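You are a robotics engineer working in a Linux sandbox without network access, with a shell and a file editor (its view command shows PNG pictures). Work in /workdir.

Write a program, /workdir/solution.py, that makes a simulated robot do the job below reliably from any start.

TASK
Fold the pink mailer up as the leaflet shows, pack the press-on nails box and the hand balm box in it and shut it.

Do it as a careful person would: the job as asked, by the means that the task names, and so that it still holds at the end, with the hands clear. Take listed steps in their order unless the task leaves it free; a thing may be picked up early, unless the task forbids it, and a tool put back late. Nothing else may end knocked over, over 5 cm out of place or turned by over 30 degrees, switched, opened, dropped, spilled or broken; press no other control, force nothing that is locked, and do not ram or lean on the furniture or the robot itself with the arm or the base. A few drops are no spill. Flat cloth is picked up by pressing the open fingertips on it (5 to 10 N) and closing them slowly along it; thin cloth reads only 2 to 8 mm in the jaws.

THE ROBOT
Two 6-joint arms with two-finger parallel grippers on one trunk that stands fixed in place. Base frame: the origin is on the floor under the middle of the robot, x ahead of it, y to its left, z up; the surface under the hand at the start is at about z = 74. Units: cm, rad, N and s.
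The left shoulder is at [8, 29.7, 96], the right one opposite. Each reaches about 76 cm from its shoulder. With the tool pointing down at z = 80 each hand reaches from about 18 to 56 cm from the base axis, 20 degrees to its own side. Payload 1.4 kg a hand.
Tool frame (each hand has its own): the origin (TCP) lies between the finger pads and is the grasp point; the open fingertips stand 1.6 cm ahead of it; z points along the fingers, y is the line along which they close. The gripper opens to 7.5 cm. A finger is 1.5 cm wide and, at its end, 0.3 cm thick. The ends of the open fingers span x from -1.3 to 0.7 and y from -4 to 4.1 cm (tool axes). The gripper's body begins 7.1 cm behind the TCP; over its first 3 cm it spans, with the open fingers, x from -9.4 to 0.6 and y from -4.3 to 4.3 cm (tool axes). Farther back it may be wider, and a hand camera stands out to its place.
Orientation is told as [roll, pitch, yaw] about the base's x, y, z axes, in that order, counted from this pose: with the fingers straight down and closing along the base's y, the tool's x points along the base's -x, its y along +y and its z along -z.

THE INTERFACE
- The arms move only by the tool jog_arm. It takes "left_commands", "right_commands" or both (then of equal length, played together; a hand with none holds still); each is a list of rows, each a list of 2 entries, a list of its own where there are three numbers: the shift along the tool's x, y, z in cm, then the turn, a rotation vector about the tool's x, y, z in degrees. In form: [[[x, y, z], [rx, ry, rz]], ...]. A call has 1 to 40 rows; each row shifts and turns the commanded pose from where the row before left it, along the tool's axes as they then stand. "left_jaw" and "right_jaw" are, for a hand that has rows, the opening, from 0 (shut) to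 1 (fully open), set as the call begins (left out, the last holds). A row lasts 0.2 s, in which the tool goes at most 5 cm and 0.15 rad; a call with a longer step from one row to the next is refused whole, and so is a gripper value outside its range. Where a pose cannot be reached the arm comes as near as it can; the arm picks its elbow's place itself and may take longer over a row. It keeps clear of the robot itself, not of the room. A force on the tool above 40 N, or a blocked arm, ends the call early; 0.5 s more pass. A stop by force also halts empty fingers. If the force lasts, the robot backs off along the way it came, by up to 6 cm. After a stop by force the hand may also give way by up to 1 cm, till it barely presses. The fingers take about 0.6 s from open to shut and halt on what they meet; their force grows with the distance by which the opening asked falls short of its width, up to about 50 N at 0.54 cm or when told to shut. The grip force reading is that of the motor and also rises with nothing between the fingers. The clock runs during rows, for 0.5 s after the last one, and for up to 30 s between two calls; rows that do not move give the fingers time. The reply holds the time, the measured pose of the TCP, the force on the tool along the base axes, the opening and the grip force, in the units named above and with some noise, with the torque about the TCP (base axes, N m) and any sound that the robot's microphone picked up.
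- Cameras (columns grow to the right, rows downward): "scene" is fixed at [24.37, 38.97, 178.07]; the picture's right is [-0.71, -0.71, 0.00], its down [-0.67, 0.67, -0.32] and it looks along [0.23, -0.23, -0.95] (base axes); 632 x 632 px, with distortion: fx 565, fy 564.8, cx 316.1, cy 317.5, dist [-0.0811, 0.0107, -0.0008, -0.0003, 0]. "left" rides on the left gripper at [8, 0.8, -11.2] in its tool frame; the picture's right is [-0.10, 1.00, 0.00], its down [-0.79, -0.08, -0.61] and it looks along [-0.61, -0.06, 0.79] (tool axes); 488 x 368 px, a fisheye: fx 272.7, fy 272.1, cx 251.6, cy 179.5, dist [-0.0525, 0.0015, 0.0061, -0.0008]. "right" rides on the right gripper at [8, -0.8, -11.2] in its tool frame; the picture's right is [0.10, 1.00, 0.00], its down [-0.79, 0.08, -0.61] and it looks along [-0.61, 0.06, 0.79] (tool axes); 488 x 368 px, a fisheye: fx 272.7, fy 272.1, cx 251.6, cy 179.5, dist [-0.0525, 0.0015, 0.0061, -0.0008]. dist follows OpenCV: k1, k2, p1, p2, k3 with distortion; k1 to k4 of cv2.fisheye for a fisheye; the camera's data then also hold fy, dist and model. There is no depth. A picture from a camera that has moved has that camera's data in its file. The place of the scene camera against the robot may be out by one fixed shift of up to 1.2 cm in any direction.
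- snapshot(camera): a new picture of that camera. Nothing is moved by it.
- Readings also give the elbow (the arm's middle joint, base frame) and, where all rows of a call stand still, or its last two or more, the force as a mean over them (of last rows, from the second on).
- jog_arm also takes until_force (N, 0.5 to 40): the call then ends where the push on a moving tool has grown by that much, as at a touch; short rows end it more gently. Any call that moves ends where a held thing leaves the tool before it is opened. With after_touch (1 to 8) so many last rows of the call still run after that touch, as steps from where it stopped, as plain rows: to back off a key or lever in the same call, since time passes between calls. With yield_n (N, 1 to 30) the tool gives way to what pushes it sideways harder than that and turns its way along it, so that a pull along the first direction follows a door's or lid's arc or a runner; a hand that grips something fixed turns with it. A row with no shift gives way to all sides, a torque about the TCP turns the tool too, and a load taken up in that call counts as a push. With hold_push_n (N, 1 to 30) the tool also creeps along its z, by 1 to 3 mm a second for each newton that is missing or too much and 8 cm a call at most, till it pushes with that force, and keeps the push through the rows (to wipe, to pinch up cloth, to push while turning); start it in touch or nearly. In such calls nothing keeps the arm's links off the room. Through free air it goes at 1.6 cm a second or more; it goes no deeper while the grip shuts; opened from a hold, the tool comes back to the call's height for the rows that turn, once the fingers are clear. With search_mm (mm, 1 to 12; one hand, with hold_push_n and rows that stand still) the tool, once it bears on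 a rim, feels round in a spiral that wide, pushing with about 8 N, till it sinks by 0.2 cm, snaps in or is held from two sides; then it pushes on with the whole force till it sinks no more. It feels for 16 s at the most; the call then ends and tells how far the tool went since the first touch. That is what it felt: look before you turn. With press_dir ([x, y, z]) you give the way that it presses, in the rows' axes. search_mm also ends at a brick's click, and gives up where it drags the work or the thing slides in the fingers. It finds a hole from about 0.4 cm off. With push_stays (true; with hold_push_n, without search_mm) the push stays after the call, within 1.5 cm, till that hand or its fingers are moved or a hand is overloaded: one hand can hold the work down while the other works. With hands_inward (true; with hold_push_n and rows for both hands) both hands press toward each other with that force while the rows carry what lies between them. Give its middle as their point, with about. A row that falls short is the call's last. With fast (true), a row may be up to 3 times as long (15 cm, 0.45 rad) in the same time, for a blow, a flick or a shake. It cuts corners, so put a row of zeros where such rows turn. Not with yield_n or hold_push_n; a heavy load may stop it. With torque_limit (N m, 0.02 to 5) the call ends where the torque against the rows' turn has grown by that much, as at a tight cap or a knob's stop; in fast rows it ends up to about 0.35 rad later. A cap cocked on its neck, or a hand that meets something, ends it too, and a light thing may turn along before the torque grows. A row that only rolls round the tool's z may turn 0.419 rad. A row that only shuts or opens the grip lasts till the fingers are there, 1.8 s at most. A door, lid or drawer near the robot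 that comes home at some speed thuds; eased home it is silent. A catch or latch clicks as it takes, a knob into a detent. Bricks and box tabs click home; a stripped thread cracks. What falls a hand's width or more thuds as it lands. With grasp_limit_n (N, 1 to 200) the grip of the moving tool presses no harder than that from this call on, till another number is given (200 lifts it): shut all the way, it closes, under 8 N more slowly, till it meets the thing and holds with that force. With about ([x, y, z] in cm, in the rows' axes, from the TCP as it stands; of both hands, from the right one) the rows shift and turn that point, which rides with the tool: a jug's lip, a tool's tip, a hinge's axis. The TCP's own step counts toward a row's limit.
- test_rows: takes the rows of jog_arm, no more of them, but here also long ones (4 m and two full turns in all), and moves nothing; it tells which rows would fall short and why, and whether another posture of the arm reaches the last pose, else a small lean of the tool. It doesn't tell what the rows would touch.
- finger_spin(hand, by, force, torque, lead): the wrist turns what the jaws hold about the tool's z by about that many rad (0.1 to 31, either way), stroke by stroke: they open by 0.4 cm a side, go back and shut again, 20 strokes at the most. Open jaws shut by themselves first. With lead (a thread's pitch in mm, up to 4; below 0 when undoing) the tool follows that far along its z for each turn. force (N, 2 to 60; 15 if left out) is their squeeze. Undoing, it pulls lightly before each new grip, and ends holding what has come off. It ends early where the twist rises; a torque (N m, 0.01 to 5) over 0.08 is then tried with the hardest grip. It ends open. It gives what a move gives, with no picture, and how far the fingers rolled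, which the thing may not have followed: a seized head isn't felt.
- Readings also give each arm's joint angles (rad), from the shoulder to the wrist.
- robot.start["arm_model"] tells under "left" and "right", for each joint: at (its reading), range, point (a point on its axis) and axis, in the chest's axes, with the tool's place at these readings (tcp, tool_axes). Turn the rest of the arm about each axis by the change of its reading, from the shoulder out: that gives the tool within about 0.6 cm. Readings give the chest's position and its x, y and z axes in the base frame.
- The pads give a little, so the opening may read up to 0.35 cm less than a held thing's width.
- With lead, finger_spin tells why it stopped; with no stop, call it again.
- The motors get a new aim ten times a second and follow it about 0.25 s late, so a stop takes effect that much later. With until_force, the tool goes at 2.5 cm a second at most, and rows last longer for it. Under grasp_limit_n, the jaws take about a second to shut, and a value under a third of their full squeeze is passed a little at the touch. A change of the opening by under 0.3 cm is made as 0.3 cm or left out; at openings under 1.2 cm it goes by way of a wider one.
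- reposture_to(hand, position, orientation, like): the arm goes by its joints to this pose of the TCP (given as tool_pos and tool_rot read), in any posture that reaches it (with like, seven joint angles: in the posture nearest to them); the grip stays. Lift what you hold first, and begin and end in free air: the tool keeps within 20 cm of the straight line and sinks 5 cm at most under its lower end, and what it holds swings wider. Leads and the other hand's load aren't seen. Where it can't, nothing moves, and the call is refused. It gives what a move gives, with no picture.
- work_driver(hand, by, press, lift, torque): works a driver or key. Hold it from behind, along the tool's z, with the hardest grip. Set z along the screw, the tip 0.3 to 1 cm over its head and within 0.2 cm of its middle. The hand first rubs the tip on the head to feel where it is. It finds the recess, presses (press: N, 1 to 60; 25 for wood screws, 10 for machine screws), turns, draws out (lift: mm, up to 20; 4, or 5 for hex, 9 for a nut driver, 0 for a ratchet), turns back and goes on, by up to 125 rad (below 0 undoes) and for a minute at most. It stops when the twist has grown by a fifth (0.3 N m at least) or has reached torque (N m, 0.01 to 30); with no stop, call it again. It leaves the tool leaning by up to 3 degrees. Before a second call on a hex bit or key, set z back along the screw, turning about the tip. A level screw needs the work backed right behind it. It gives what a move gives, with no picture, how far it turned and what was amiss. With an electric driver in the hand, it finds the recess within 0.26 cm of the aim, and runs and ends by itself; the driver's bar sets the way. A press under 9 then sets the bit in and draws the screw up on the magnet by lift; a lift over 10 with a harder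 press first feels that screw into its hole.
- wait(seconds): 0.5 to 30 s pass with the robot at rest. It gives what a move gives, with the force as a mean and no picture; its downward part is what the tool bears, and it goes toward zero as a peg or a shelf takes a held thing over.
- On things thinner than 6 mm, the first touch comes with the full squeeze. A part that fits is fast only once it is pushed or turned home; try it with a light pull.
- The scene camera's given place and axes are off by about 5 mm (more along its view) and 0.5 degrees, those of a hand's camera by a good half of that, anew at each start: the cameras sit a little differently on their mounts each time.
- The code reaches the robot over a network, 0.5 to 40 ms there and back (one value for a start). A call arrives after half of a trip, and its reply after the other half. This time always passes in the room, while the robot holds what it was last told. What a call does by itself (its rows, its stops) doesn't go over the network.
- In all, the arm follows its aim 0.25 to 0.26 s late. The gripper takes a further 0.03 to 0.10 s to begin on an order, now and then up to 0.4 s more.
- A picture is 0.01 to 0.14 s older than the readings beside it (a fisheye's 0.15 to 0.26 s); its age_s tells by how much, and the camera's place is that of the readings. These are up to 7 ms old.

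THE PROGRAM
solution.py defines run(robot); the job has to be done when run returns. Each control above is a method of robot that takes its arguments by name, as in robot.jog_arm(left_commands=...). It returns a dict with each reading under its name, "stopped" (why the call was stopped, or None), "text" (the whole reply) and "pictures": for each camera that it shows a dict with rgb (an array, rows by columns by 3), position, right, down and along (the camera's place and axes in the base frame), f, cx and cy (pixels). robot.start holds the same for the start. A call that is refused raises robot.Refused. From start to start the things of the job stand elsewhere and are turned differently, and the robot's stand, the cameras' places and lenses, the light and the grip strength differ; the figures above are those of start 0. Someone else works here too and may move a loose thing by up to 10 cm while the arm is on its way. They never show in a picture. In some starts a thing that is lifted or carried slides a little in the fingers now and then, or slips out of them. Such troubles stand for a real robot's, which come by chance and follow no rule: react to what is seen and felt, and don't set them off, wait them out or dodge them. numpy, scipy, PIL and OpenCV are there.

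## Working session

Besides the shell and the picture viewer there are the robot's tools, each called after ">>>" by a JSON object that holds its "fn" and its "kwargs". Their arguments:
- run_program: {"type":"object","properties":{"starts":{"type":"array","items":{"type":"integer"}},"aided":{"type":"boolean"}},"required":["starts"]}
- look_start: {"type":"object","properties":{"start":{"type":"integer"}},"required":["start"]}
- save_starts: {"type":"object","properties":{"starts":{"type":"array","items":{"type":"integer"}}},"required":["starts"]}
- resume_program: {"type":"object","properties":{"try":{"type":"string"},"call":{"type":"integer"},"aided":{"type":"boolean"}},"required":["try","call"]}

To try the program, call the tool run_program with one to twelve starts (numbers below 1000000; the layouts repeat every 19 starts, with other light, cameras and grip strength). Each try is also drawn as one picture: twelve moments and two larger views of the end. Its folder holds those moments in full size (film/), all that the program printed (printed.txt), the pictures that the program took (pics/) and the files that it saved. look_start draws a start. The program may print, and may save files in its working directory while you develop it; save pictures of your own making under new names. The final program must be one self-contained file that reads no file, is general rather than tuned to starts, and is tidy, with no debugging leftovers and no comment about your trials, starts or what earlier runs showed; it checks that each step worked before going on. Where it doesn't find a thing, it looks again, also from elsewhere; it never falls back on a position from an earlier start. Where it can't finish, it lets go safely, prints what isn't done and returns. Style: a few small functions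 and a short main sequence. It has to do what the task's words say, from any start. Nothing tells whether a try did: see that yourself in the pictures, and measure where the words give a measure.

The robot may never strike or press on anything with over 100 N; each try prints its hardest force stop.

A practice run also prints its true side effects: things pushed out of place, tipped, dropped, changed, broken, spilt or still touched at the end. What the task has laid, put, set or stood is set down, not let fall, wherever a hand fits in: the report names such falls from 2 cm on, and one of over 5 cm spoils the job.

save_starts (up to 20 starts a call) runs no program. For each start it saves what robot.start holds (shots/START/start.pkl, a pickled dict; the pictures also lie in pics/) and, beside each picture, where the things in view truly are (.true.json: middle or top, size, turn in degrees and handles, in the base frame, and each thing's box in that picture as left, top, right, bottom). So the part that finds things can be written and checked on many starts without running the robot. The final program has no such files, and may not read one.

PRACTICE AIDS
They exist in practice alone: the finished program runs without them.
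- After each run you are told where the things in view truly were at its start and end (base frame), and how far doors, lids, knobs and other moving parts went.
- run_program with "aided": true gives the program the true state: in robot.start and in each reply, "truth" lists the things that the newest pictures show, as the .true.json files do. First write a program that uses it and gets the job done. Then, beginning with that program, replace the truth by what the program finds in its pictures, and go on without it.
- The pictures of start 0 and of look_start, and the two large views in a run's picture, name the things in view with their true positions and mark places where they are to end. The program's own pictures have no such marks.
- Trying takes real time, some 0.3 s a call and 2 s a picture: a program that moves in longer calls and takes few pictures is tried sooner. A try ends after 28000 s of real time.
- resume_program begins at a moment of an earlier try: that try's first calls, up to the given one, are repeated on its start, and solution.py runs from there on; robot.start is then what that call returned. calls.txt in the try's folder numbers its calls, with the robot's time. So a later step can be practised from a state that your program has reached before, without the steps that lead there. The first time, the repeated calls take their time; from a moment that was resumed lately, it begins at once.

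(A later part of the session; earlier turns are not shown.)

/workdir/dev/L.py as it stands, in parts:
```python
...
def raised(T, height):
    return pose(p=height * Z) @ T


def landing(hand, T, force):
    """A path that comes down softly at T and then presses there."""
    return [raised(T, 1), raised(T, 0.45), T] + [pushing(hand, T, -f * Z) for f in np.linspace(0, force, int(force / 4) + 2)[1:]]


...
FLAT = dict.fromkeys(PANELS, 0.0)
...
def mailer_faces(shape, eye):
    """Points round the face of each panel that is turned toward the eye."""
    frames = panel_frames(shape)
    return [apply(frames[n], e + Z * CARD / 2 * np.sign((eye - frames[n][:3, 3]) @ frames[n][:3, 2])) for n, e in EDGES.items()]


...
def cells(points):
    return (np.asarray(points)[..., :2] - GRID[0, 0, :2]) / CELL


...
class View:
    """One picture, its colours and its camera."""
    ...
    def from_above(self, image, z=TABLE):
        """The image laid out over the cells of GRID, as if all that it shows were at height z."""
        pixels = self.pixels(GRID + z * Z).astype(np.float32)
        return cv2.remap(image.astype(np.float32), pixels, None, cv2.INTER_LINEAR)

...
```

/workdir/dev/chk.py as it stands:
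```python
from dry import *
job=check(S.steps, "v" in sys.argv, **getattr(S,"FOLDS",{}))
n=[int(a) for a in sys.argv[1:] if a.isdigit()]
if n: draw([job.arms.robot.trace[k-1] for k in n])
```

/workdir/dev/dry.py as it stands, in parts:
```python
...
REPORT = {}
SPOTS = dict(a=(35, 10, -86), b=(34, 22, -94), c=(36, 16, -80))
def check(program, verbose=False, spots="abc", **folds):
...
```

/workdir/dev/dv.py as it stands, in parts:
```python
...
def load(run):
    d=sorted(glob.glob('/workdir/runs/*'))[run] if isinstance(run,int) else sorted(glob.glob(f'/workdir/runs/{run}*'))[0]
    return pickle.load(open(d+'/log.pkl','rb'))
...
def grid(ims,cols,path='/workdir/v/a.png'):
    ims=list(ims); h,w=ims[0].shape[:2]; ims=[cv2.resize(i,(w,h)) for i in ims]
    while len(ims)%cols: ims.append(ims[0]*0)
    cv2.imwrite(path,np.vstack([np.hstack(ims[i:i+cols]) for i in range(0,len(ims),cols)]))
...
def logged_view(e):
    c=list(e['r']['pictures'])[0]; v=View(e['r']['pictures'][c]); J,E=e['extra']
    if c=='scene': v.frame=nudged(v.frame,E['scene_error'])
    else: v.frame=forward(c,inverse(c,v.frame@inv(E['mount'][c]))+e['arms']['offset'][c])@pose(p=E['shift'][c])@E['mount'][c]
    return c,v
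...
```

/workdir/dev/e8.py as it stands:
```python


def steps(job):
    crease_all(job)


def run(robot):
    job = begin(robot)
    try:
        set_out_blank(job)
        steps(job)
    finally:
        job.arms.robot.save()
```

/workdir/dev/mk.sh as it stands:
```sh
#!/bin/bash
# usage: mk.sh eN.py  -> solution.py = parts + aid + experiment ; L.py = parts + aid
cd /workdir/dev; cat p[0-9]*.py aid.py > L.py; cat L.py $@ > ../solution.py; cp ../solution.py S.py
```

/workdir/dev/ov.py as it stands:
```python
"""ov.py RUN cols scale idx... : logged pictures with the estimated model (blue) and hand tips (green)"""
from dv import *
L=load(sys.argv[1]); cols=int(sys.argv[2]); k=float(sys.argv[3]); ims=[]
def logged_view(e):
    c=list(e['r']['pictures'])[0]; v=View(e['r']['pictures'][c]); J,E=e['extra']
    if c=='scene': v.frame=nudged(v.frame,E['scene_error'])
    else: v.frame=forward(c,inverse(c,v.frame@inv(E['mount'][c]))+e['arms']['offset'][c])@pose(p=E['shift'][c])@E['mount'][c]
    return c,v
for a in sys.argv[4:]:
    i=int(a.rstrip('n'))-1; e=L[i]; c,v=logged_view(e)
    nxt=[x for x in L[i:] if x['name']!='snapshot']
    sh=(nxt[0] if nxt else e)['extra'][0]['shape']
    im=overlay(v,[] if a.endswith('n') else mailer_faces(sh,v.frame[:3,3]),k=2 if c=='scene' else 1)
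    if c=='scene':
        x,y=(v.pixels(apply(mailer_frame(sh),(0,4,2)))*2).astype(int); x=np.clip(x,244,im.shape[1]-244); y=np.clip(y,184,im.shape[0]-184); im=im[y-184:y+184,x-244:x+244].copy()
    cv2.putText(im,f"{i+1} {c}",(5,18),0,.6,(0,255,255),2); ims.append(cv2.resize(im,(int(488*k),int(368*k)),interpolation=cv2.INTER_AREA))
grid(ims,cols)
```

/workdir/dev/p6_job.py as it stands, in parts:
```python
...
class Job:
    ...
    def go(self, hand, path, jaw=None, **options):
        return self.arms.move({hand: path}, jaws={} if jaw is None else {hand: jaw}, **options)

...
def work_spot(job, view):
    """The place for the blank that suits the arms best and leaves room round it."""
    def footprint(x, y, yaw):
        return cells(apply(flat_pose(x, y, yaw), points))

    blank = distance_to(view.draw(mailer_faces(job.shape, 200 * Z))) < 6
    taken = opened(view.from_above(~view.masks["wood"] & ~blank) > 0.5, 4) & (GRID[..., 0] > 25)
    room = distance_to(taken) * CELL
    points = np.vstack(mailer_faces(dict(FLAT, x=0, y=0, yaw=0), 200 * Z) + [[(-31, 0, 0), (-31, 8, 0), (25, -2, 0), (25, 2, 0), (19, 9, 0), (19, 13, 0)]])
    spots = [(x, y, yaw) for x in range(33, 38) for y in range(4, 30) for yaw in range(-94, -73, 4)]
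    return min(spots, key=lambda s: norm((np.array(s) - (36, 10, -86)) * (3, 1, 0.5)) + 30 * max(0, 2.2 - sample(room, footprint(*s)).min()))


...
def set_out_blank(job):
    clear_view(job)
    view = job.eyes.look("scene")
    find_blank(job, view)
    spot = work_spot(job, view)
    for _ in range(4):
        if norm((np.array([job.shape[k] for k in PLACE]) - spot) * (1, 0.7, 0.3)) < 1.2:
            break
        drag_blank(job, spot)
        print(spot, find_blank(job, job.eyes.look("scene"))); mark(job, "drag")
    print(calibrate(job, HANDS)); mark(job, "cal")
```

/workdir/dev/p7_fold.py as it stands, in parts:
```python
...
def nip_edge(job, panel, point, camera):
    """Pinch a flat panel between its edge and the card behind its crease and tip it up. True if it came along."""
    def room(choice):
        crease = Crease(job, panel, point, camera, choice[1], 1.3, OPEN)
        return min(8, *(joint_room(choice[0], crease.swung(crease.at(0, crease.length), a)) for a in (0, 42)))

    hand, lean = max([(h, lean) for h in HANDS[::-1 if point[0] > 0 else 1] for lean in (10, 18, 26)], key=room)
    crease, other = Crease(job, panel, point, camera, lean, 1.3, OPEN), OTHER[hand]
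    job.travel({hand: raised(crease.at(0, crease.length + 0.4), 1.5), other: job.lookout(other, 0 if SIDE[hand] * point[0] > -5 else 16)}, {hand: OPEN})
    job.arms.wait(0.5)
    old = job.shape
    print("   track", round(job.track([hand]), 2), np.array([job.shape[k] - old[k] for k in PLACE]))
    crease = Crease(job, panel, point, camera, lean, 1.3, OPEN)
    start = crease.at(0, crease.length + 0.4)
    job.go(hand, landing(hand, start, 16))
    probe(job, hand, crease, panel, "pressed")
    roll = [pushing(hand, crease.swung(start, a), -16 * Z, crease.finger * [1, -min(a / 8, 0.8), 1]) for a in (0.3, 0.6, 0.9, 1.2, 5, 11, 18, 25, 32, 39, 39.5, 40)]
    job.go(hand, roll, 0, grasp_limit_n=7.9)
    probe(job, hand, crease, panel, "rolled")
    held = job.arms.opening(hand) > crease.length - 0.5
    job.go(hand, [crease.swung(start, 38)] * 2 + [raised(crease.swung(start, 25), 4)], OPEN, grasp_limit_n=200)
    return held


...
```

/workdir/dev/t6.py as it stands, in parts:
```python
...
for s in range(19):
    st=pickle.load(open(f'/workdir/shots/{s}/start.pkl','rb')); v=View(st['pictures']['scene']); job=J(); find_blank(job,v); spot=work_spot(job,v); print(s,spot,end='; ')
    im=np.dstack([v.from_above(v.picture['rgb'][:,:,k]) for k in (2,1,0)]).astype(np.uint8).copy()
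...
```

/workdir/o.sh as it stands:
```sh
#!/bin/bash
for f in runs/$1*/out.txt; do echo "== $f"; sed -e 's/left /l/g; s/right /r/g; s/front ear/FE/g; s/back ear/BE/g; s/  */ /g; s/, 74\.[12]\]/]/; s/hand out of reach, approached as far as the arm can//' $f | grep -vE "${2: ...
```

>>> {"fn": "run_program", "kwargs": {"starts": [0,10], "aided": true}}

```text
start 0: the program ran to its end; ended at 170 s after 120 calls; force stops 0; side effects: none; picture: runs/031_start0/film.png
truly, at the start (base frame, cm): pink mailer middle [34.7, 26.0, 74.1], turned -59.0 degrees; press-on nails box middle [57.0, -14.2, 75.6], turned 16.0 degrees; pink mailer inside top [35.0, 26.2, 74.3], turned -59.0 degrees; hand balm box middle [54.5, -5.2, 75.6], turned 16.0 degrees; guest towel middle [28.6, -39.0, 76.1], its own corners [[24.2, -34.2, 74.3], [30.2, -40.5, 74.6], [36.5, -49.0, 74.6], [33.8, -28.4, 74.5]], 35% lying open; pink mailer front wall middle [27.3, 21.7, 74.1], turned to 0.0 degrees (shut 90.0, open 0.0); pink mailer back wall middle [42.1, 30.4, 74.1], turned to -0.0 degrees (shut 90.0, open 0.0); pink mailer right outer wall middle [40.9, 15.5, 74.1], turned to -0.0 degrees (shut 90.0, open 0.0); pink mailer right front ear middle [33.3, 11.8, 74.1], turned to -0.0 degrees (shut 90.0, open 0.0); pink mailer right back ear middle [47.8, 20.4, 74.1], turned to 0.0 degrees (shut 90.0, open 0.0); pink mailer left outer wall middle [28.4, 36.6, 74.1], turned to -0.0 degrees (shut 90.0, open 0.0); pink mailer right wall top middle [42.6, 12.7, 74.1], turned to 0.0 degrees (shut 90.0, open 0.0); pink mailer left front ear middle [21.6, 31.6, 74.1], turned to -0.0 degrees (shut 90.0, open 0.0); pink mailer left back ear middle [36.1, 40.2, 74.1], turned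 to 0.0 degrees (shut 90.0, open 0.0); pink mailer left wall top middle [26.8, 39.3, 74.1], turned to 0.0 degrees (shut 90.0, open 0.0); pink mailer right inner wall middle [44.2, 10.0, 74.1], turned to 0.0 degrees (shut 90.0, open 0.0)
truly, at the end (base frame, cm): pink mailer middle [33.2, 17.2, 74.2], turned -89.0 degrees; press-on nails box middle [57.0, -14.2, 75.6], turned 16.0 degrees; pink mailer inside top [33.6, 17.2, 74.3], turned -89.0 degrees; hand balm box middle [54.5, -5.2, 75.6], turned 16.0 degrees; pink mailer right inner wall middle [33.4, -1.4, 74.8], turned to 13.0 degrees (shut 90.0, open 0.0); pink mailer left inner wall middle [33.0, 35.7, 74.9], turned to 15.1 degrees (shut 90.0, open 0.0); pink mailer right wall top middle [33.4, 1.7, 74.2], turned to 0.2 degrees (shut 90.0, open 0.0); pink mailer left wall top middle [33.0, 32.7, 74.2], turned to 0.2 degrees (shut 90.0, open 0.0); pink mailer right outer wall middle [33.3, 4.9, 74.2], turned to 0.0 degrees (shut 90.0, open 0.0); pink mailer left outer wall middle [33.1, 29.4, 74.2], turned to 0.0 degrees (shut 90.0, open 0.0); pink mailer right front ear middle [24.9, 5.6, 74.2], turned to 0.0 degrees (shut 90.0, open 0.0); pink mailer left front ear middle [24.6, 28.6, 74.2], turned to 0.0 degrees (shut 90.0, open 0.0); pink mailer right back ear middle [41.7, 8.6, 76.6], turned to 97.2 degrees (shut 90.0, open 0.0); pink mailer left back ear middle [41.5, 25.8, 76.6], turned to 100.4 degrees (shut 90.0, open 0.0); pink mailer front wall middle [24.7, 17.1, 74.2], turned to 0.2 degrees (shut 90.0, open 0.0); pink mailer back wall middle [41.8, 17.3, 74.2], turned to -0.0 degrees (shut 90.0, open 0.0)
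truly, parts that move: pink mailer front wall turns from 90 (shut) to 0 (open) degrees: 0 at the start, 0 to 0.2 on the way, 0.2 at the end; pink mailer back wall turns from 90 (shut) to 0 (open) degrees: -0 at the start, -0 to -0 on the way, -0 at the end; pink mailer right outer wall turns from 90 (shut) to 0 (open) degrees: -0 at the start, -0.1 to -0 on the way, 0 at the end; pink mailer right front ear turns from 90 (shut) to 0 (open) degrees: -0 at the start, -0 to -0 on the way, 0 at the end; pink mailer right back ear turns from 90 (shut) to 0 (open) degrees: 0 at the start, 0 to 172 on the way, 97.2 at the end; pink mailer left outer wall turns from 90 (shut) to 0 (open) degrees: -0 at the start, -0.1 to -0 on the way, 0 at the end; pink mailer right wall top turns from 90 (shut) to 0 (open) degrees: 0 at the start, -0.1 to 6.7 on the way, 0.2 at the end; pink mailer left front ear turns from 90 (shut) to 0 (open) degrees: -0 at the start, -0 to -0 on the way, 0 at the end

start 10: the program crashed; ended at 111 s after 91 calls; force stops 0; side effects: none; picture: runs/031_start10/film.png
truly, at the start (base frame, cm): pink mailer middle [23.1, 21.4, 74.1], turned -75.0 degrees; press-on nails box middle [42.0, -9.3, 75.6], turned -92.0 degrees; pink mailer inside top [23.5, 21.5, 74.3], turned -75.0 degrees; hand balm box middle [51.3, -9.6, 75.6], turned -92.0 degrees; pink mailer back wall middle [31.3, 23.7, 74.1], turned to -0.0 degrees (shut 90.0, open 0.0); pink mailer lid middle [39.4, 25.9, 74.1], turned to -0.0 degrees (shut 90.0, open 0.0); pink mailer right back ear middle [34.2, 12.5, 74.1], turned to 0.0 degrees (shut 90.0, open 0.0); pink mailer right lid wing middle [42.2, 15.9, 74.1], turned to 0.0 degrees (shut 90.0, open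 0.0); pink mailer right outer wall middle [26.3, 9.6, 74.1], turned to -0.0 degrees (shut 90.0, open 0.0); pink mailer left back ear middle [28.2, 34.7, 74.1], turned to 0.0 degrees (shut 90.0, open 0.0); guest towel middle [23.6, -39.0, 76.1], its own corners [[19.2, -34.2, 74.3], [25.2, -40.5, 74.6], [31.5, -49.0, 74.6], [28.8, -28.4, 74.5]], 35% lying open; pink mailer left lid wing middle [36.8, 35.9, 74.1], turned to 0.0 degrees (shut 90.0, open 0.0); pink mailer tuck flap middle [47.2, 28.0, 74.1], turned to -0.0 degrees (shut 90.0, open 0.0); pink mailer right wall top middle [27.2, 6.5, 74.1], turned to 0.0 degrees (shut 90.0, open 0.0); pink mailer left outer wall middle [19.8, 33.2, 74.1], turned to -0.0 degrees (shut 90.0, open 0.0); pink mailer front wall middle [14.9, 19.1, 74.1], turned to 0.0 degrees (shut 90.0, open 0.0)
truly, at the end (base frame, cm): pink mailer middle [34.1, 18.4, 74.2], turned -85.0 degrees; press-on nails box middle [42.0, -9.3, 75.6], turned -92.0 degrees; pink mailer inside top [34.5, 18.4, 74.3], turned -85.0 degrees; hand balm box middle [51.3, -9.6, 75.6], turned -92.0 degrees; pink mailer right inner wall middle [35.6, -0.2, 74.6], turned to 9.5 degrees (shut 90.0, open 0.0); pink mailer right wall top middle [35.4, 2.9, 74.2], turned to 0.0 degrees (shut 90.0, open 0.0); pink mailer left wall top middle [32.8, 33.8, 74.2], turned to 0.0 degrees (shut 90.0, open 0.0); pink mailer left inner wall middle [32.5, 37.0, 74.2], turned to 0.0 degrees (shut 90.0, open 0.0); pink mailer right outer wall middle [35.1, 6.2, 74.2], turned to -0.0 degrees (shut 90.0, open 0.0); pink mailer left front ear middle [24.7, 29.1, 74.2], turned to 0.1 degrees (shut 90.0, open 0.0); pink mailer left outer wall middle [33.0, 30.6, 74.2], turned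 to 0.0 degrees (shut 90.0, open 0.0); pink mailer right front ear middle [26.6, 6.2, 74.2], turned to 0.0 degrees (shut 90.0, open 0.0); pink mailer right back ear middle [43.4, 7.6, 74.2], turned to 0.0 degrees (shut 90.0, open 0.0); pink mailer left back ear middle [41.5, 30.5, 74.2], turned to 0.2 degrees (shut 90.0, open 0.0); order board middle [46.5, -9.5, 74.4], turned -92.0 degrees; pink mailer front wall middle [25.6, 17.7, 74.2], turned to 1.3 degrees (shut 90.0, open 0.0)
truly, parts that move: pink mailer back wall turns from 90 (shut) to 0 (open) degrees: -0 at the start, -1.5 to -0 on the way, -0 at the end; pink mailer lid turns from 90 (shut) to 0 (open) degrees: -0 at the start, -1 to -0 on the way, 0 at the end; pink mailer right back ear turns from 90 (shut) to 0 (open) degrees: 0 at the start, 0 to 0 on the way, 0 at the end; pink mailer right lid wing turns from 90 (shut) to 0 (open) degrees: 0 at the start, 0 to 0 on the way, 0 at the end; pink mailer right outer wall turns from 90 (shut) to 0 (open) degrees: -0 at the start, -5 to -0 on the way, -0 at the end; pink mailer left back ear turns from 90 (shut) to 0 (open) degrees: 0 at the start, 0 to 0.2 on the way, 0.2 at the end; pink mailer left lid wing turns from 90 (shut) to 0 (open) degrees: 0 at the start, 0 to 0 on the way, 0 at the end; pink mailer tuck flap turns from 90 (shut) to 0 (open) degrees: -0 at the start, -0 to -0 on the way, 0 at the end
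Traceback (most recent call last):
  File "solution.py", line 836, in run
    steps(job)
    ~~~~~^^^^^
  File "solution.py", line 829, in steps
    crease_all(job)
    ~~~~~~~~~~^^^^^
  File "solution.py", line 717, in crease_all
    lift_edge(job, hand + " inner", (21.4 * SIDE[hand], 0), -Y)
    ~~~~~~~~~^^^^^^^^^^^^^^^^^^^^^^^^^^^^^^^^^^^^^^^^^^^^^^^^^^
  File "solution.py", line 678, in lift_edge
    raise Trouble(f"the {panel} panel would not lift")
<run_path>.Trouble: the right inner panel would not lift
```

```bash
cd /workdir && ./o.sh 031 'drag|pressed|track|True$' 200
```

```text
== runs/031_start0/out.txt
(34, 17, -94) False
@@ 19 t=26.9 cal | est x=32.7 y=16.8 yaw=-90.9 | true ([33.5, 16.9], -91.0, 0) 
 26 l rinner rolled out [3.84 3.86] in [-0.58 0.29] F [ 3. -14.] w 5.68 5.5 [37.3] [33.5, 16.9]
 34 l rBE rolled out [3.38 3.77] in [-0.79 0.27] F [ 4. -16.] w 5.44 1.2 [48.5] [33.6, 16.8]
 42 l linner rolled out [3.85 4.02] in [-0.57 0.39] F [ 4. -16.] w 5.72 2.9 [34.2] [33.7, 16.9]
 50 l lBE rolled out [3.38 3.84] in [-0.8 0.44] F [ 3. -15.] w 5.38 2.8 [46.2] [33.7, 17.0]
!! call 55 None [('l', "row 8 (row 8: the arm would meet the robot's body; short by 0.3 cm and 0.017 rad)")]
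!! call 57 None [('l', "row 1 (row 1: the arm would meet the robot's body; short by 3.1 cm and 0.105 rad)")]
 58 l front rolled out [5.69 0.08] in [-0.96 0.26] F [-0. -1.] w 6.66 12.9 [0.2] [33.6, 16.9]
@@ 63 t=82.0 lifted | est front=12.0 linner=12.0 lBE=12.0 rinner=12.0 rBE=12.0 x=32.3 y=16.8 yaw=-89.7 | true ([33.1, 17.0], -90.0, 0) Ri=13 Li=15 RB=22 LB=21
!! call 64 None [('l', "row 7 (row 7: the arm would meet the robot's body; short by 3.1 cm and 0.017 rad)")]
!! call 66 None [('l', "row 1 (row 1: the arm would meet the robot's body; short by 2.2 cm and 0.017 rad)")]
 66 l goal [22. 20.6 82.3] err [0. 0. 0.] dq [0. 0. 0. 0. 0. 0.] F [-0.1, 1.1, 1.5] w 7.46
## 67 t=87.7 down ([33.1, 17.1], -89.0, 0) Ri=13 RB=22 | - Li,LB,Lw,T
0.920844327176781
@@ 74 t=97.8 front | est front=-0.7 linner=12.0 lBE=12.0 rinner=12.0 rBE=12.0 x=32.4 y=16.9 yaw=-89.6 | true ([33.1, 17.1], -89.0, 0) Ri=13 Li=15 RB=22 LB=21
!! call 75 None [('r', "row 8 (row 8: the arm would meet the robot's body; short by 1.7 cm and 0.0 rad)")]
 77 l goal [29.1 23.4 78.8] err [-0.3 -0.04 -0.19] dq [ 0.2 0.3 0.3 0. -0.1 0.1] F [2.4, 0.4, -1.1] w 0.0
## 79 t=105.1 in ([33.1, 17.1], -89.0, 0) Ri=13 Li=15 RB=22 LB=21 | - lid,Lw,Rw,T
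0.8253968253968254
@@ 86 t=114.3 ear | est front=-1.0 linner=12.0 lFE=-2.4 lBE=12.0 rinner=12.0 rBE=12.0 x=32.4 y=16.8 yaw=-89.4 | true ([33.1, 17.1], -89.0, 0) Ri=13 Li=15 RB=22 LB=21
!! call 87 None [('l', "row 8 (row 8: the arm would meet the robot's body; short by 3.6 cm and 0.0 rad)")]
 89 r goal [29.2 10.3 78.8] err [-0.09 0.09 -0.63] dq [ 0.2 0.9 0. -0.8 -0.1 -0.5] F [-1.3, -3.5, 1.5] w 0.0
## 91 t=121.8 in ([33.1, 17.1], -89.0, 0) Ri=13 Li=15 RB=22 LB=21 | - lid,Lw,Rw,T
0.8565683646112601
@@ 98 t=131.2 ear | est front=-0.8 linner=12.0 lFE=-2.4 lBE=12.0 rinner=12.0 rFE=-0.4 rBE=12.0 x=32.4 y=16.9 yaw=-89.4 | true ([33.1, 17.1], -89.0, 0) Ri=13 Li=15 RB=22 LB=21
 101 l goal [40.6 22.2 77. ] err [-0.24 0.28 0.22] dq [-0.5 -0.5 0.1 1. -0.1 -0.2] F [-1.1, 5.6, 9.6] w 3.98
## 102 t=141.1 down ([33.2, 17.2], -89.0, 0) Ri=13 Li=15 RB=22 LB=172 | - F,RF,LF,T
0.94921875
@@ 109 t=150.8 lBE | est front=-0.8 linner=12.0 lFE=-2.4 lBE=102.0 rinner=12.0 rFE=-0.4 rBE=12.0 x=32.4 y=17.0 yaw=-89.5 | true ([33.2, 17.2], -89.0, 0) Ri=13 Li=15 RB=22 LB=100
 112 r goal [40.7 11.6 76.7] err [ 0.31 -0.1 0.48] dq [-0.3 -0.5 -0.5 0.8 0. -0.6] F [-4.9, -6.6, 6.3] w 4.04
## 113 t=160.4 down ([33.2, 17.2], -89.0, 0) Ri=13 RB=172 LB=100 | - F,Li,RF,LF
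0.9753886010362695
@@ 120 t=170.0 rBE | est front=-0.8 linner=12.0 lFE=-2.4 lBE=102.0 rinner=12.0 rFE=-0.4 rBE=97.3 x=32.4 y=17.0 yaw=-89.5 | true ([33.2, 17.2], -89.0, 0) Ri=13 Li=15 RB=97 LB=100
== runs/031_start10/out.txt
@@ 19 t=25.3 cal | est x=34.4 y=21.3 yaw=-91.0 | true ([34.2, 21.2], -91.0, 0) 
!! call 25 stopped in row 12 (lhand): the held thing lthe tool; the commanded pose is now the measured one []
 26 l rinner rolled out [3.73 4.22] in [0.3 1.18] F [ 1. -1.] w 4.58 0.0 [16.2] [34.2, 21.0]
 38 l rinner rolled out [0.88 1.25] in [-0.29 0.41] F [ 5. -15.] w 1.44 0.1 [9.7] [34.2, 20.4]
 50 l rinner rolled out [-0.25 0.4 ] in [-0.25 0.4 ] F [ 7. -18.] w 0.0 34.8 [9.6] [34.1, 19.7]
 62 l rinner rolled out [1.03 1.58] in [-0.53 0.45] F [ 6. -17.] w 1.93 0.0 [9.5] [34.1, 19.1]
 74 l rinner rolled out [1.65 2.02] in [-0.4 0.51] F [ 4. -14.] w 2.55 0.0 [9.4] [33.9, 18.8]
 86 l rinner rolled out [1.59 2.01] in [-0.46 0.49] F [ 4. -15.] w 2.55 0.2 [9.4] [33.9, 18.5]
```

```bash
cd /workdir && ./o.sh 031_start10 'drag|rolled|True$' 120; cd dev; python3 ov.py 031_start10 3 0.9 22 24n 26n 34 36n 38n
```

```text
== runs/031_start10/out.txt
@@ 19 t=25.3 cal | est x=34.4 y=21.3 yaw=-91.0 | true ([34.2, 21.2], -91.0, 0) 
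 track 0.88 [-0.19 -0.95 0.67]
 24 l rinner pressed out [5.8 0.27] in [-1.62 0.45] F [ 3. -16.] w 7.42 0.1 [0.1] [34.2, 21.2]
!! call 25 stopped in row 12 (lhand): the held thing lthe tool; the commanded pose is now the measured one []
 track 0.79 [-0.15 -1.03 0.8 ]
 36 l rinner pressed out [5.11 0.49] in [-2.34 0.94] F [ 4. -17.] w 7.46 0.1 [5.4] [34.3, 20.7]
 track 0.77 [-0.15 -0.94 0.65]
 48 l rinner pressed out [4.93 0.5 ] in [-2.47 1.03] F [ 4. -17.] w 7.42 0.1 [4.1] [34.2, 20.5]
 track 0.84 [-0.16 -1.04 0.82]
 60 l rinner pressed out [5.08 0.5 ] in [-2.37 0.99] F [ 4. -17.] w 7.46 0.1 [4.2] [34.1, 19.5]
 track 0.61 [-0.37 -1.02 1.66]
 72 l rinner pressed out [4.76 1.07] in [-2.63 1.62] F [ 5. -20.] w 7.42 0.1 [7.3] [33.8, 19.0]
 track 0.19 [-0.5 -1.07 2.09]
 84 l rinner pressed out [4.81 1.04] in [-2.59 1.58] F [ 5. -19.] w 7.42 0.0 [7.2] [33.7, 18.7]
```

View /workdir/v/a.png

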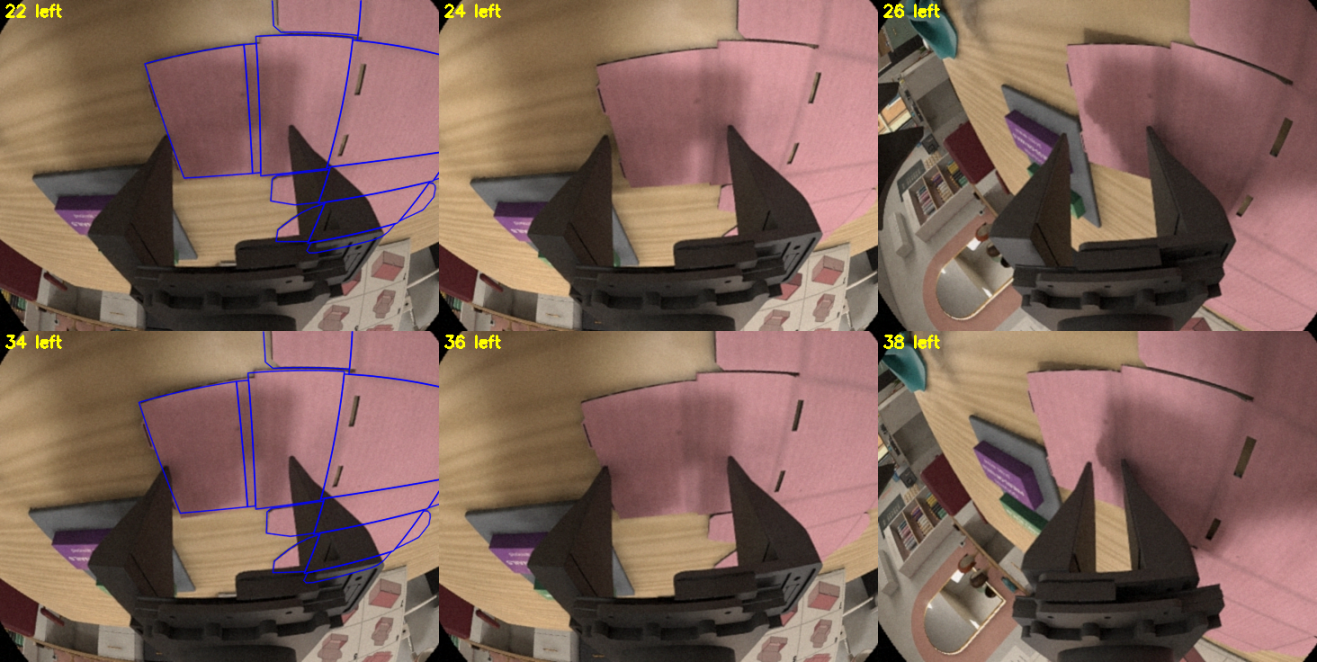

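```bash
cd /workdir/dev && cat t6.py | head -30; python3 - <<'E'
from dv import *
ims=[]
for s in range(19):
    st=pickle.load(open(f'/workdir/shots/{s}/start.pkl','rb')); v=View(st['pictures']['scene'])
    im=np.ascontiguousarray(v.from_above(v.picture['rgb'][:,:,::-1]).astype(np.uint8))
    for spot,col in (((36,14,-90),(255,0,0)),):
        for f in mailer_faces(dict(FLAT,x=spot[0],y=spot[1],yaw=spot[2]),200*Z): cv2.polylines(im,[cells(f).astype(np.int32)],True,col,1)
    im=np.ascontiguousarray(im[50:350,40:250].transpose(1,0,2)[::-1,::-1]); cv2.putText(im,str(s),(5,20),0,.7,(0,0,255),2); ims.append(im)
grid(ims,5)
E
```

```text
from dv import *
ims=[]
class J: pass
for s in range(19):
    st=pickle.load(open(f'/workdir/shots/{s}/start.pkl','rb')); v=View(st['pictures']['scene']); job=J(); find_blank(job,v); spot=work_spot(job,v); print(s,spot,end='; ')
    im=np.dstack([v.from_above(v.picture['rgb'][:,:,k]) for k in (2,1,0)]).astype(np.uint8).copy()
    for f in mailer_faces(dict(FLAT,**dict(zip(PLACE,spot))),200*Z): cv2.polylines(im,[np.round(cells(f)).astype(np.int32)],True,(255,0,0),1)
    im=np.ascontiguousarray(im[75:345,50:240].transpose(1,0,2)[::-1,::-1]); cv2.putText(im,str(s),(3,16),0,.6,(0,255,255),2); ims.append(im)
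grid(ims,5)
```

View /workdir/v/a.png

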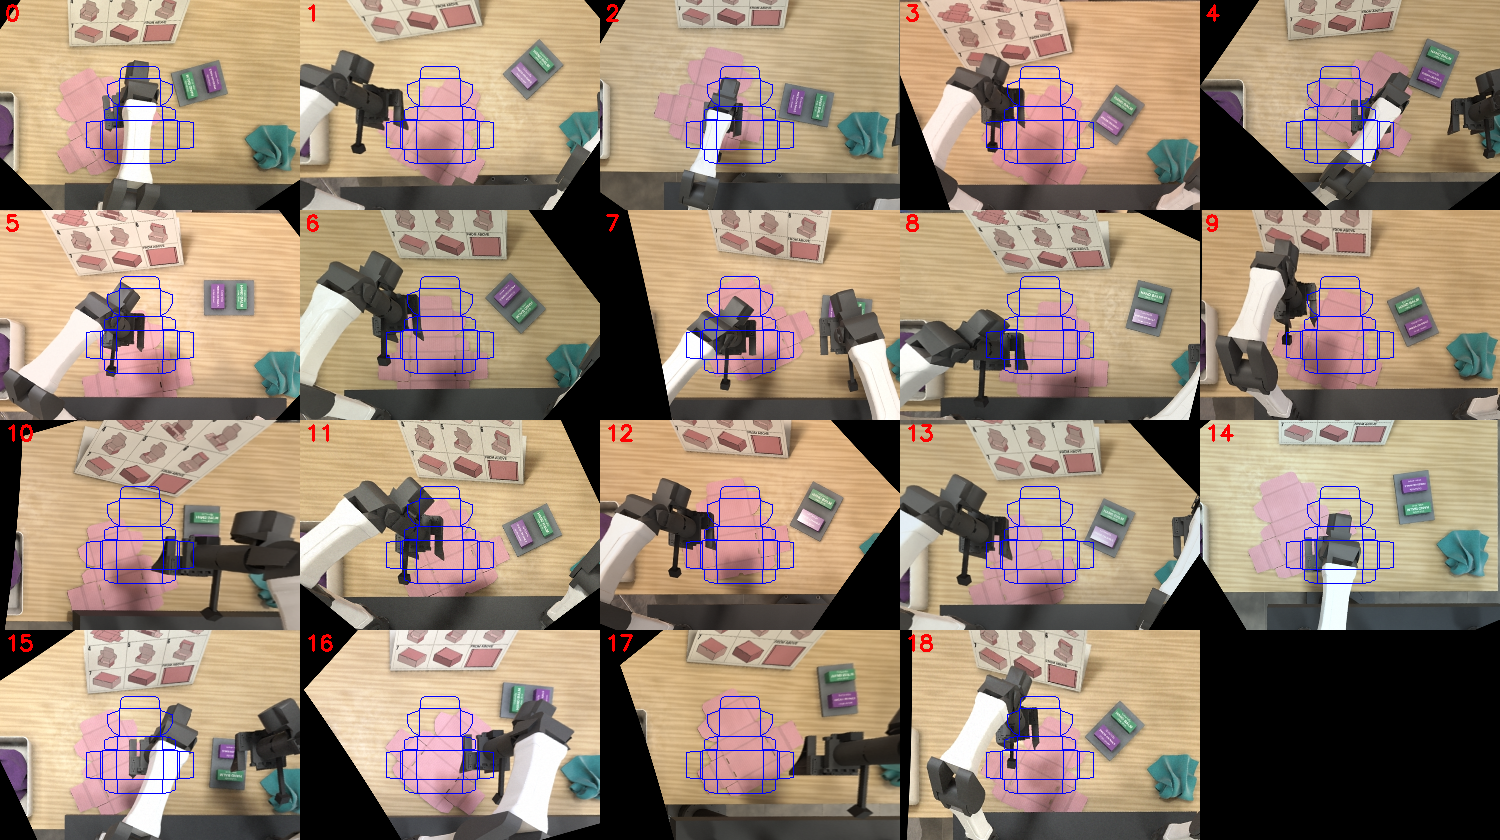

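```bash
cd /workdir/dev && python3 - <<'E'
s=open('p6_job.py').read()
s=s.replace("(19, 9, 0), (19, 13, 0)","(17.5, 9, 0), (17.5, 12, 0)").replace("for x in range(33, 38)","for x in range(35, 38)").replace("(3, 1, 0.5)) + 30 * max(0, 2.2","(6, 1, 0.5)) + 30 * max(0, 1.6")
s=s.replace("* (1, 0.7, 0.3)) < 1.2","* (1.4, 0.7, 0.25)) < 1.2")
open('p6_job.py','w').write(s)
s=open('p7_fold.py').read()
s=s.replace("crease.length + 0.4), 1.5), other","crease.length + 0.4), 2.5), other").replace("job.go(hand, landing(hand, start, 16))","job.go(hand, [raised(start, 2.5)] * 2 + landing(hand, start, 16))")
open('p7_fold.py','w').write(s)
s=open('dry.py').read().replace("a=(35, 10, -86), b=(34, 22, -94), c=(36, 16, -80)","a=(35.5, 8, -87), b=(34.4, 22, -94), c=(37, 16, -82)"); open('dry.py','w').write(s)
E
./mk.sh e8.py && python3 chk.py
```

```text
#215 crease_all:6>fold_over:5(1) R>right back ear:fing=0.3b7
#232 crease_all:6>fold_over:8(1) R>right back ear:fing=0.3b15
#238 crease_all:6>fold_over:11(1) R>right back ear:fing=0.3b5
#242 crease_all:6>fold_over:13(1) R>right back ear:fing=0.3b0
#261 crease_all:8>swing_ear:7(1) R>front:fing=0.4c2
#277 crease_all:8>swing_ear:12(1) L>left front ear:fing=0.3b5
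#298 crease_all:8>swing_ear:7(2) L>left front ear:fing=-0.1a2
#308 crease_all:8>swing_ear:9(2) L>left front ear:fing=-0.1a9 R>front:fing=-0.4c9
#314 crease_all:8>swing_ear:12(2) L>left front ear:fing=-0.1a5 R>right front ear:fing=0.1a5 R>front:fing=-0.4c0
time 133
```

>>> {"fn": "run_program", "kwargs": {"starts": [0,10], "aided": true}}

```text
start 0: the program ran to its end; ended at 207 s after 144 calls; force stops 0; side effects: none; picture: runs/032_start0/film.png
truly, at the start (base frame, cm): pink mailer middle [34.7, 26.0, 74.1], turned -59.0 degrees; press-on nails box middle [57.0, -14.2, 75.6], turned 16.0 degrees; pink mailer inside top [35.0, 26.2, 74.3], turned -59.0 degrees; hand balm box middle [54.5, -5.2, 75.6], turned 16.0 degrees; guest towel middle [28.6, -39.0, 76.1], its own corners [[24.2, -34.2, 74.3], [30.2, -40.5, 74.6], [36.5, -49.0, 74.6], [33.8, -28.4, 74.5]], 35% lying open; pink mailer front wall middle [27.3, 21.7, 74.1], turned to 0.0 degrees (shut 90.0, open 0.0); pink mailer back wall middle [42.1, 30.4, 74.1], turned to -0.0 degrees (shut 90.0, open 0.0); pink mailer right outer wall middle [40.9, 15.5, 74.1], turned to -0.0 degrees (shut 90.0, open 0.0); pink mailer right front ear middle [33.3, 11.8, 74.1], turned to -0.0 degrees (shut 90.0, open 0.0); pink mailer right back ear middle [47.8, 20.4, 74.1], turned to 0.0 degrees (shut 90.0, open 0.0); pink mailer left outer wall middle [28.4, 36.6, 74.1], turned to -0.0 degrees (shut 90.0, open 0.0); pink mailer right wall top middle [42.6, 12.7, 74.1], turned to 0.0 degrees (shut 90.0, open 0.0); pink mailer left front ear middle [21.6, 31.6, 74.1], turned to -0.0 degrees (shut 90.0, open 0.0); pink mailer left back ear middle [36.1, 40.2, 74.1], turned to 0.0 degrees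 (shut 90.0, open 0.0); pink mailer left wall top middle [26.8, 39.3, 74.1], turned to 0.0 degrees (shut 90.0, open 0.0); pink mailer right inner wall middle [44.2, 10.0, 74.1], turned to 0.0 degrees (shut 90.0, open 0.0)
truly, at the end (base frame, cm): pink mailer middle [42.4, 13.4, 74.2], turned -96.0 degrees; press-on nails box middle [58.1, -16.4, 75.6], turned 5.0 degrees; pink mailer inside top [42.7, 13.4, 74.3], turned -96.0 degrees; hand balm box middle [57.3, -7.1, 75.6], turned 5.0 degrees; pink mailer left inner wall middle [44.3, 31.8, 75.0], turned to 18.2 degrees (shut 90.0, open 0.0); pink mailer right inner wall middle [40.4, -5.1, 74.9], turned to 13.3 degrees (shut 90.0, open 0.0); pink mailer left front ear middle [36.8, 25.5, 76.7], turned to -1.1 degrees (shut 90.0, open 0.0); pink mailer right front ear middle [34.0, 2.8, 76.5], turned to -12.3 degrees (shut 90.0, open 0.0); pink mailer right wall top middle [40.7, -2.0, 74.2], turned to 1.0 degrees (shut 90.0, open 0.0); pink mailer left wall top middle [44.0, 28.8, 74.2], turned to -0.5 degrees (shut 90.0, open 0.0); pink mailer right outer wall middle [41.1, 1.2, 74.2], turned to 0.2 degrees (shut 90.0, open 0.0); pink mailer left outer wall middle [43.6, 25.6, 74.2], turned to 0.2 degrees (shut 90.0, open 0.0); pink mailer right back ear middle [49.8, 3.8, 76.6], turned to 93.7 degrees (shut 90.0, open 0.0); pink mailer left back ear middle [51.6, 21.0, 76.6], turned to 100.1 degrees (shut 90.0, open 0.0); pink mailer front wall middle [35.6, 14.1, 76.8], turned to 66.2 degrees (shut 90.0, open 0.0); pink mailer back wall middle [50.9, 12.5, 74.2], turned to -0.0 degrees (shut 90.0, open 0.0)
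truly, parts that move: pink mailer front wall turns from 90 (shut) to 0 (open) degrees: 0 at the start, 0 to 90.2 on the way, 66.2 at the end; pink mailer back wall turns from 90 (shut) to 0 (open) degrees: -0 at the start, -0.5 to -0 on the way, -0 at the end; pink mailer right outer wall turns from 90 (shut) to 0 (open) degrees: -0 at the start, -0.1 to 0.8 on the way, 0.2 at the end; pink mailer right front ear turns from 90 (shut) to 0 (open) degrees: -0 at the start, -30 to -0 on the way, -12.3 at the end; pink mailer right back ear turns from 90 (shut) to 0 (open) degrees: 0 at the start, 0 to 161.7 on the way, 93.7 at the end; pink mailer left outer wall turns from 90 (shut) to 0 (open) degrees: -0 at the start, -0.1 to 0.7 on the way, 0.2 at the end; pink mailer right wall top turns from 90 (shut) to 0 (open) degrees: 0 at the start, -0.1 to 5.1 on the way, 1 at the end; pink mailer left front ear turns from 90 (shut) to 0 (open) degrees: -0 at the start, -1.7 to -0 on the way, -1.1 at the end

start 10: the program crashed; ended at 149 s after 123 calls; force stops 0; side effects: none; picture: runs/032_start10/film.png
truly, at the start (base frame, cm): pink mailer middle [23.1, 21.4, 74.1], turned -75.0 degrees; press-on nails box middle [42.0, -9.3, 75.6], turned -92.0 degrees; pink mailer inside top [23.5, 21.5, 74.3], turned -75.0 degrees; hand balm box middle [51.3, -9.6, 75.6], turned -92.0 degrees; pink mailer back wall middle [31.3, 23.7, 74.1], turned to -0.0 degrees (shut 90.0, open 0.0); pink mailer lid middle [39.4, 25.9, 74.1], turned to -0.0 degrees (shut 90.0, open 0.0); pink mailer right back ear middle [34.2, 12.5, 74.1], turned to 0.0 degrees (shut 90.0, open 0.0); pink mailer right lid wing middle [42.2, 15.9, 74.1], turned to 0.0 degrees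 (shut 90.0, open 0.0); pink mailer right outer wall middle [26.3, 9.6, 74.1], turned to -0.0 degrees (shut 90.0, open 0.0); pink mailer left back ear middle [28.2, 34.7, 74.1], turned to 0.0 degrees (shut 90.0, open 0.0); guest towel middle [23.6, -39.0, 76.1], its own corners [[19.2, -34.2, 74.3], [25.2, -40.5, 74.6], [31.5, -49.0, 74.6], [28.8, -28.4, 74.5]], 35% lying open; pink mailer left lid wing middle [36.8, 35.9, 74.1], turned to 0.0 degrees (shut 90.0, open 0.0); pink mailer tuck flap middle [47.2, 28.0, 74.1], turned to -0.0 degrees (shut 90.0, open 0.0); pink mailer right wall top middle [27.2, 6.5, 74.1], turned to 0.0 degrees (shut 90.0, open 0.0); pink mailer left outer wall middle [19.8, 33.2, 74.1], turned to -0.0 degrees (shut 90.0, open 0.0); pink mailer front wall middle [14.9, 19.1, 74.1], turned to 0.0 degrees (shut 90.0, open 0.0)
truly, at the end (base frame, cm): pink mailer middle [36.3, 22.9, 74.2], turned -86.0 degrees; press-on nails box middle [42.0, -9.3, 75.6], turned -92.0 degrees; pink mailer inside top [36.7, 22.9, 74.3], turned -86.0 degrees; hand balm box middle [51.3, -9.6, 75.6], turned -92.0 degrees; pink mailer left inner wall middle [34.8, 41.4, 74.8], turned to 11.2 degrees (shut 90.0, open 0.0); pink mailer right inner wall middle [37.7, 4.3, 74.9], turned to 12.5 degrees (shut 90.0, open 0.0); pink mailer left wall top middle [35.1, 38.3, 74.2], turned to 1.7 degrees (shut 90.0, open 0.0); pink mailer left front ear middle [28.1, 33.8, 76.3], turned to 0.0 degrees (shut 90.0, open 0.0); pink mailer right front ear middle [29.8, 10.9, 76.3], turned to 0.0 degrees (shut 90.0, open 0.0); pink mailer right wall top middle [37.4, 7.4, 74.2], turned to 1.4 degrees (shut 90.0, open 0.0); pink mailer left outer wall middle [35.3, 35.1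, 74.2], turned to 0.2 degrees (shut 90.0, open 0.0); pink mailer right outer wall middle [37.2, 10.6, 74.2], turned to 0.0 degrees (shut 90.0, open 0.0); pink mailer left back ear middle [43.8, 34.8, 75.0], turned to 19.7 degrees (shut 90.0, open 0.0); pink mailer right back ear middle [45.5, 12.2, 75.0], turned to 20.7 degrees (shut 90.0, open 0.0); pink mailer front wall middle [28.9, 22.3, 76.4], turned to 52.6 degrees (shut 90.0, open 0.0); order board middle [46.5, -9.5, 74.4], turned -92.0 degrees
truly, parts that move: pink mailer back wall turns from 90 (shut) to 0 (open) degrees: -0 at the start, -0 to -0 on the way, -0 at the end; pink mailer lid turns from 90 (shut) to 0 (open) degrees: -0 at the start, -0 to -0 on the way, 0 at the end; pink mailer right back ear turns from 90 (shut) to 0 (open) degrees: 0 at the start, 0 to 45.3 on the way, 20.7 at the end; pink mailer right lid wing turns from 90 (shut) to 0 (open) degrees: 0 at the start, 0 to 0.1 on the way, 0.1 at the end; pink mailer right outer wall turns from 90 (shut) to 0 (open) degrees: -0 at the start, -0.1 to 0.2 on the way, 0 at the end; pink mailer left back ear turns from 90 (shut) to 0 (open) degrees: 0 at the start, 0 to 44.8 on the way, 19.7 at the end; pink mailer left lid wing turns from 90 (shut) to 0 (open) degrees: 0 at the start, 0 to 0.1 on the way, 0.1 at the end; pink mailer tuck flap turns from 90 (shut) to 0 (open) degrees: -0 at the start, -0 to -0 on the way, 0 at the end
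Traceback (most recent call last):
  File "solution.py", line 836, in run
    steps(job)
    ~~~~~^^^^^
  File "solution.py", line 829, in steps
    crease_all(job)
    ~~~~~~~~~~^^^^^
  File "solution.py", line 719, in crease_all
    lift_edge(job, "front", (-3, -11.4), -X)
    ~~~~~~~~~^^^^^^^^^^^^^^^^^^^^^^^^^^^^^^^
  File "solution.py", line 678, in lift_edge
    raise Trouble(f"the {panel} panel would not lift")
<run_path>.Trouble: the front panel would not lift
```

```bash
cd /workdir && ./o.sh 032 'drag|pressed|track|True$' 200
```

```text
== runs/032_start0/out.txt
@@ 19 t=27.0 cal | est x=34.6 y=16.9 yaw=-83.9 | true ([35.4, 17.0], -84.0, 0) 
 26 r rinner rolled out [3.62 3.94] in [-0.79 0.45] F [ 2. -14.] w 5.62 9.6 [38.1] [35.4, 16.9]
 34 l rBE rolled out [3.39 3.26] in [-0.33 0.23] F [ 1. -13.] w 4.8 11.9 [42.0] [35.4, 17.1]
 42 l linner rolled out [2.92 3.24] in [-0.83 0.35] F [ 5. -16.] w 4.74 0.0 [5.7] [35.4, 17.4]
 54 l linner rolled out [3.82 3.83] in [-0.33 0.45] F [ 3. -14.] w 5.36 3.3 [46.8] [35.4, 17.4]
 62 l lBE rolled out [3.4 3.65] in [-0.58 0.37] F [ 2. -15.] w 5.16 4.1 [44.3] [35.4, 17.5]
 70 l front rolled out [1.03 1.7 ] in [-0.82 0.41] F [ 4. -16.] w 2.26 0.2 [9.7] [35.2, 17.3]
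 82 l front rolled out [3.86 3.76] in [-0.31 0.43] F [ 3. -16.] w 5.34 11.4 [50.3] [35.3, 17.2]
@@ 87 t=115.3 lifted | est front=12.0 linner=12.0 lBE=12.0 rinner=12.0 rBE=12.0 x=34.7 y=17.1 yaw=-83.5 | true ([35.4, 17.3], -83.0, 0) F=21 Rt=1 Ri=13 Li=18 RB=15 LB=19
 90 l goal [35.6 21. 76.4] err [-3.02 -0.79 -0.34] dq [ 0.2 0.3 0.1 5.9 -4.2 1.4] F [-5.1, -1.8, 4.5] w 7.5
## 91 t=124.4 down ([35.4, 17.3], -83.0, 0) F=90 Rt=1 Ri=13 RB=15 LB=19 | - Li,lid,Lw,T
0.943213296398892
@@ 98 t=133.9 front | est front=65.6 linner=12.0 lBE=12.0 rinner=12.0 rBE=12.0 x=34.8 y=17.3 yaw=-84.2 | true ([35.5, 17.4], -84.0, 0) F=66 Ro=1 Rt=1 Ri=13 Li=18 RB=15 LB=19
 101 l goal [30.9 23.4 78.8] err [-0.06 0.06 0.14] dq [-0.1 -0.6 0.2 0.3 -0. -0.2] F [5.2, 1.4, -1.2] w 0.0
## 103 t=141.1 in ([41.6, 13.2], -95.0, 0) F=35 Rt=1 Ri=13 Li=18 RB=15 LB=19 | - lid,Lw,Rw,T
0.8368200836820083
@@ 110 t=150.3 ear | est front=50.4 linner=12.0 lBE=12.0 rinner=12.0 rBE=12.0 x=41.3 y=13.3 yaw=-95.2 | true ([42.0, 13.5], -95.0, 0) F=50 Rt=1 Ri=13 Li=18 LF=-1 RB=15 LB=19
 113 r goal [37.4 7.1 78.8] err [-0.08 0.1 0.1 ] dq [ 0.1 -0.4 0.6 -0.7 -0.2 -0.1] F [-2.2, -4.4, 0.9] w 0.0
## 115 t=158.0 in ([42.2, 13.4], -96.0, 0) F=88 Rt=1 Ri=13 Li=18 RF=-13 LF=-1 RB=15 LB=19 | - lid,Lw,Rw,T
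0.8740399385560675
@@ 122 t=167.3 ear | est front=66.6 linner=12.0 lBE=12.0 rinner=12.0 rFE=-11.2 rBE=12.0 x=41.6 y=13.2 yaw=-96.4 | true ([42.3, 13.4], -96.0, 0) F=67 Rt=1 Ri=13 Li=18 RF=-13 LF=-1 RB=15 LB=19
 125 l goal [50.4 17.5 76.9] err [0.15 0.29 0.46] dq [-0.3 -0.6 -0.3 0.8 0.4 0.1] F [-1.0, 1.8, 2.2] w 3.96
## 126 t=177.2 down ([42.3, 13.4], -96.0, 0) Rt=1 Ri=13 RF=-13 RB=15 LB=172 | - F,Li,LF,T
0.8846153846153846
@@ 133 t=187.0 lBE | est front=66.6 linner=12.0 lBE=106.3 rinner=12.0 rFE=-11.2 rBE=12.0 x=41.7 y=13.2 yaw=-96.1 | true ([42.4, 13.4], -96.0, 0) F=67 Rt=1 Ri=13 Li=18 RF=-12 LF=-1 RB=15 LB=100
 136 r goal [49.2 6.9 76.7] err [0.4 0.26 0.9 ] dq [-0. -0.7 -0.3 -0.1 -0.1 0. ] F [-3.7, -3.8, 2.6] w 3.98
## 137 t=196.7 down ([42.4, 13.4], -96.0, 0) F=66 Rt=1 Ri=13 RB=162 LB=100 | - Lt,Li,RF,LF
0.8709677419354839
@@ 144 t=206.5 rBE | est front=66.6 linner=12.0 lBE=106.3 rinner=12.0 rFE=-11.2 rBE=92.9 x=41.5 y=13.3 yaw=-96.3 | true ([42.4, 13.4], -96.0, 0) F=66 Rt=1 Ri=13 Li=18 RF=-12 LF=-1 RB=94 LB=100
== runs/032_start10/out.txt
@@ 19 t=25.6 cal | est x=36.0 y=23.5 yaw=-86.2 | true ([35.9, 23.4], -86.0, 0) 
 26 l rinner rolled out [3.77 3.89] in [-0.71 0.31] F [ 3. -14.] w 5.74 8.8 [36.2] [35.9, 23.2]
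 34 l rBE rolled out [3.15 3.58] in [-0.87 0.27] F [ 4. -15.] w 5.21 4.2 [45.3] [35.9, 23.4]
 42 l linner rolled out [3.76 3.77] in [-0.71 0.22] F [ 4. -14.] w 5.71 6.3 [34.3] [35.9, 23.5]
 50 l lBE rolled out [3.18 3.49] in [-0.92 0.2 ] F [ 3. -14.] w 5.25 3.0 [44.8] [35.8, 23.3]
 58 l front rolled out [2.4 2.64] in [-0.72 0.33] F [ 4. -17.] w 3.88 0.1 [16.2] [35.9, 23.1]
 70 l front rolled out [3.45 3.57] in [-0.63 0.37] F [ 4. -17.] w 5.18 12.6 [56.2] [36.2, 23.0]
 82 l front rolled out [3.41 3.35] in [-0.39 0.38] F [ 3. -16.] w 4.83 9.7 [66.5] [36.3, 23.0]
 94 l front rolled out [3.46 3.25] in [-0.17 0.35] F [ 3. -16.] w 4.65 9.3 [71.6] [36.4, 23.0]
 106 l front rolled out [2.16 2.3 ] in [-0.55 0.31] F [ 3. -16.] w 3.36 1.1 [95.8] [36.3, 22.9]
 118 l front rolled out [1.64 2.04] in [-0.75 0.34] F [ 4. -16.] w 2.94 0.1 [109.8] [36.3, 22.9]
```

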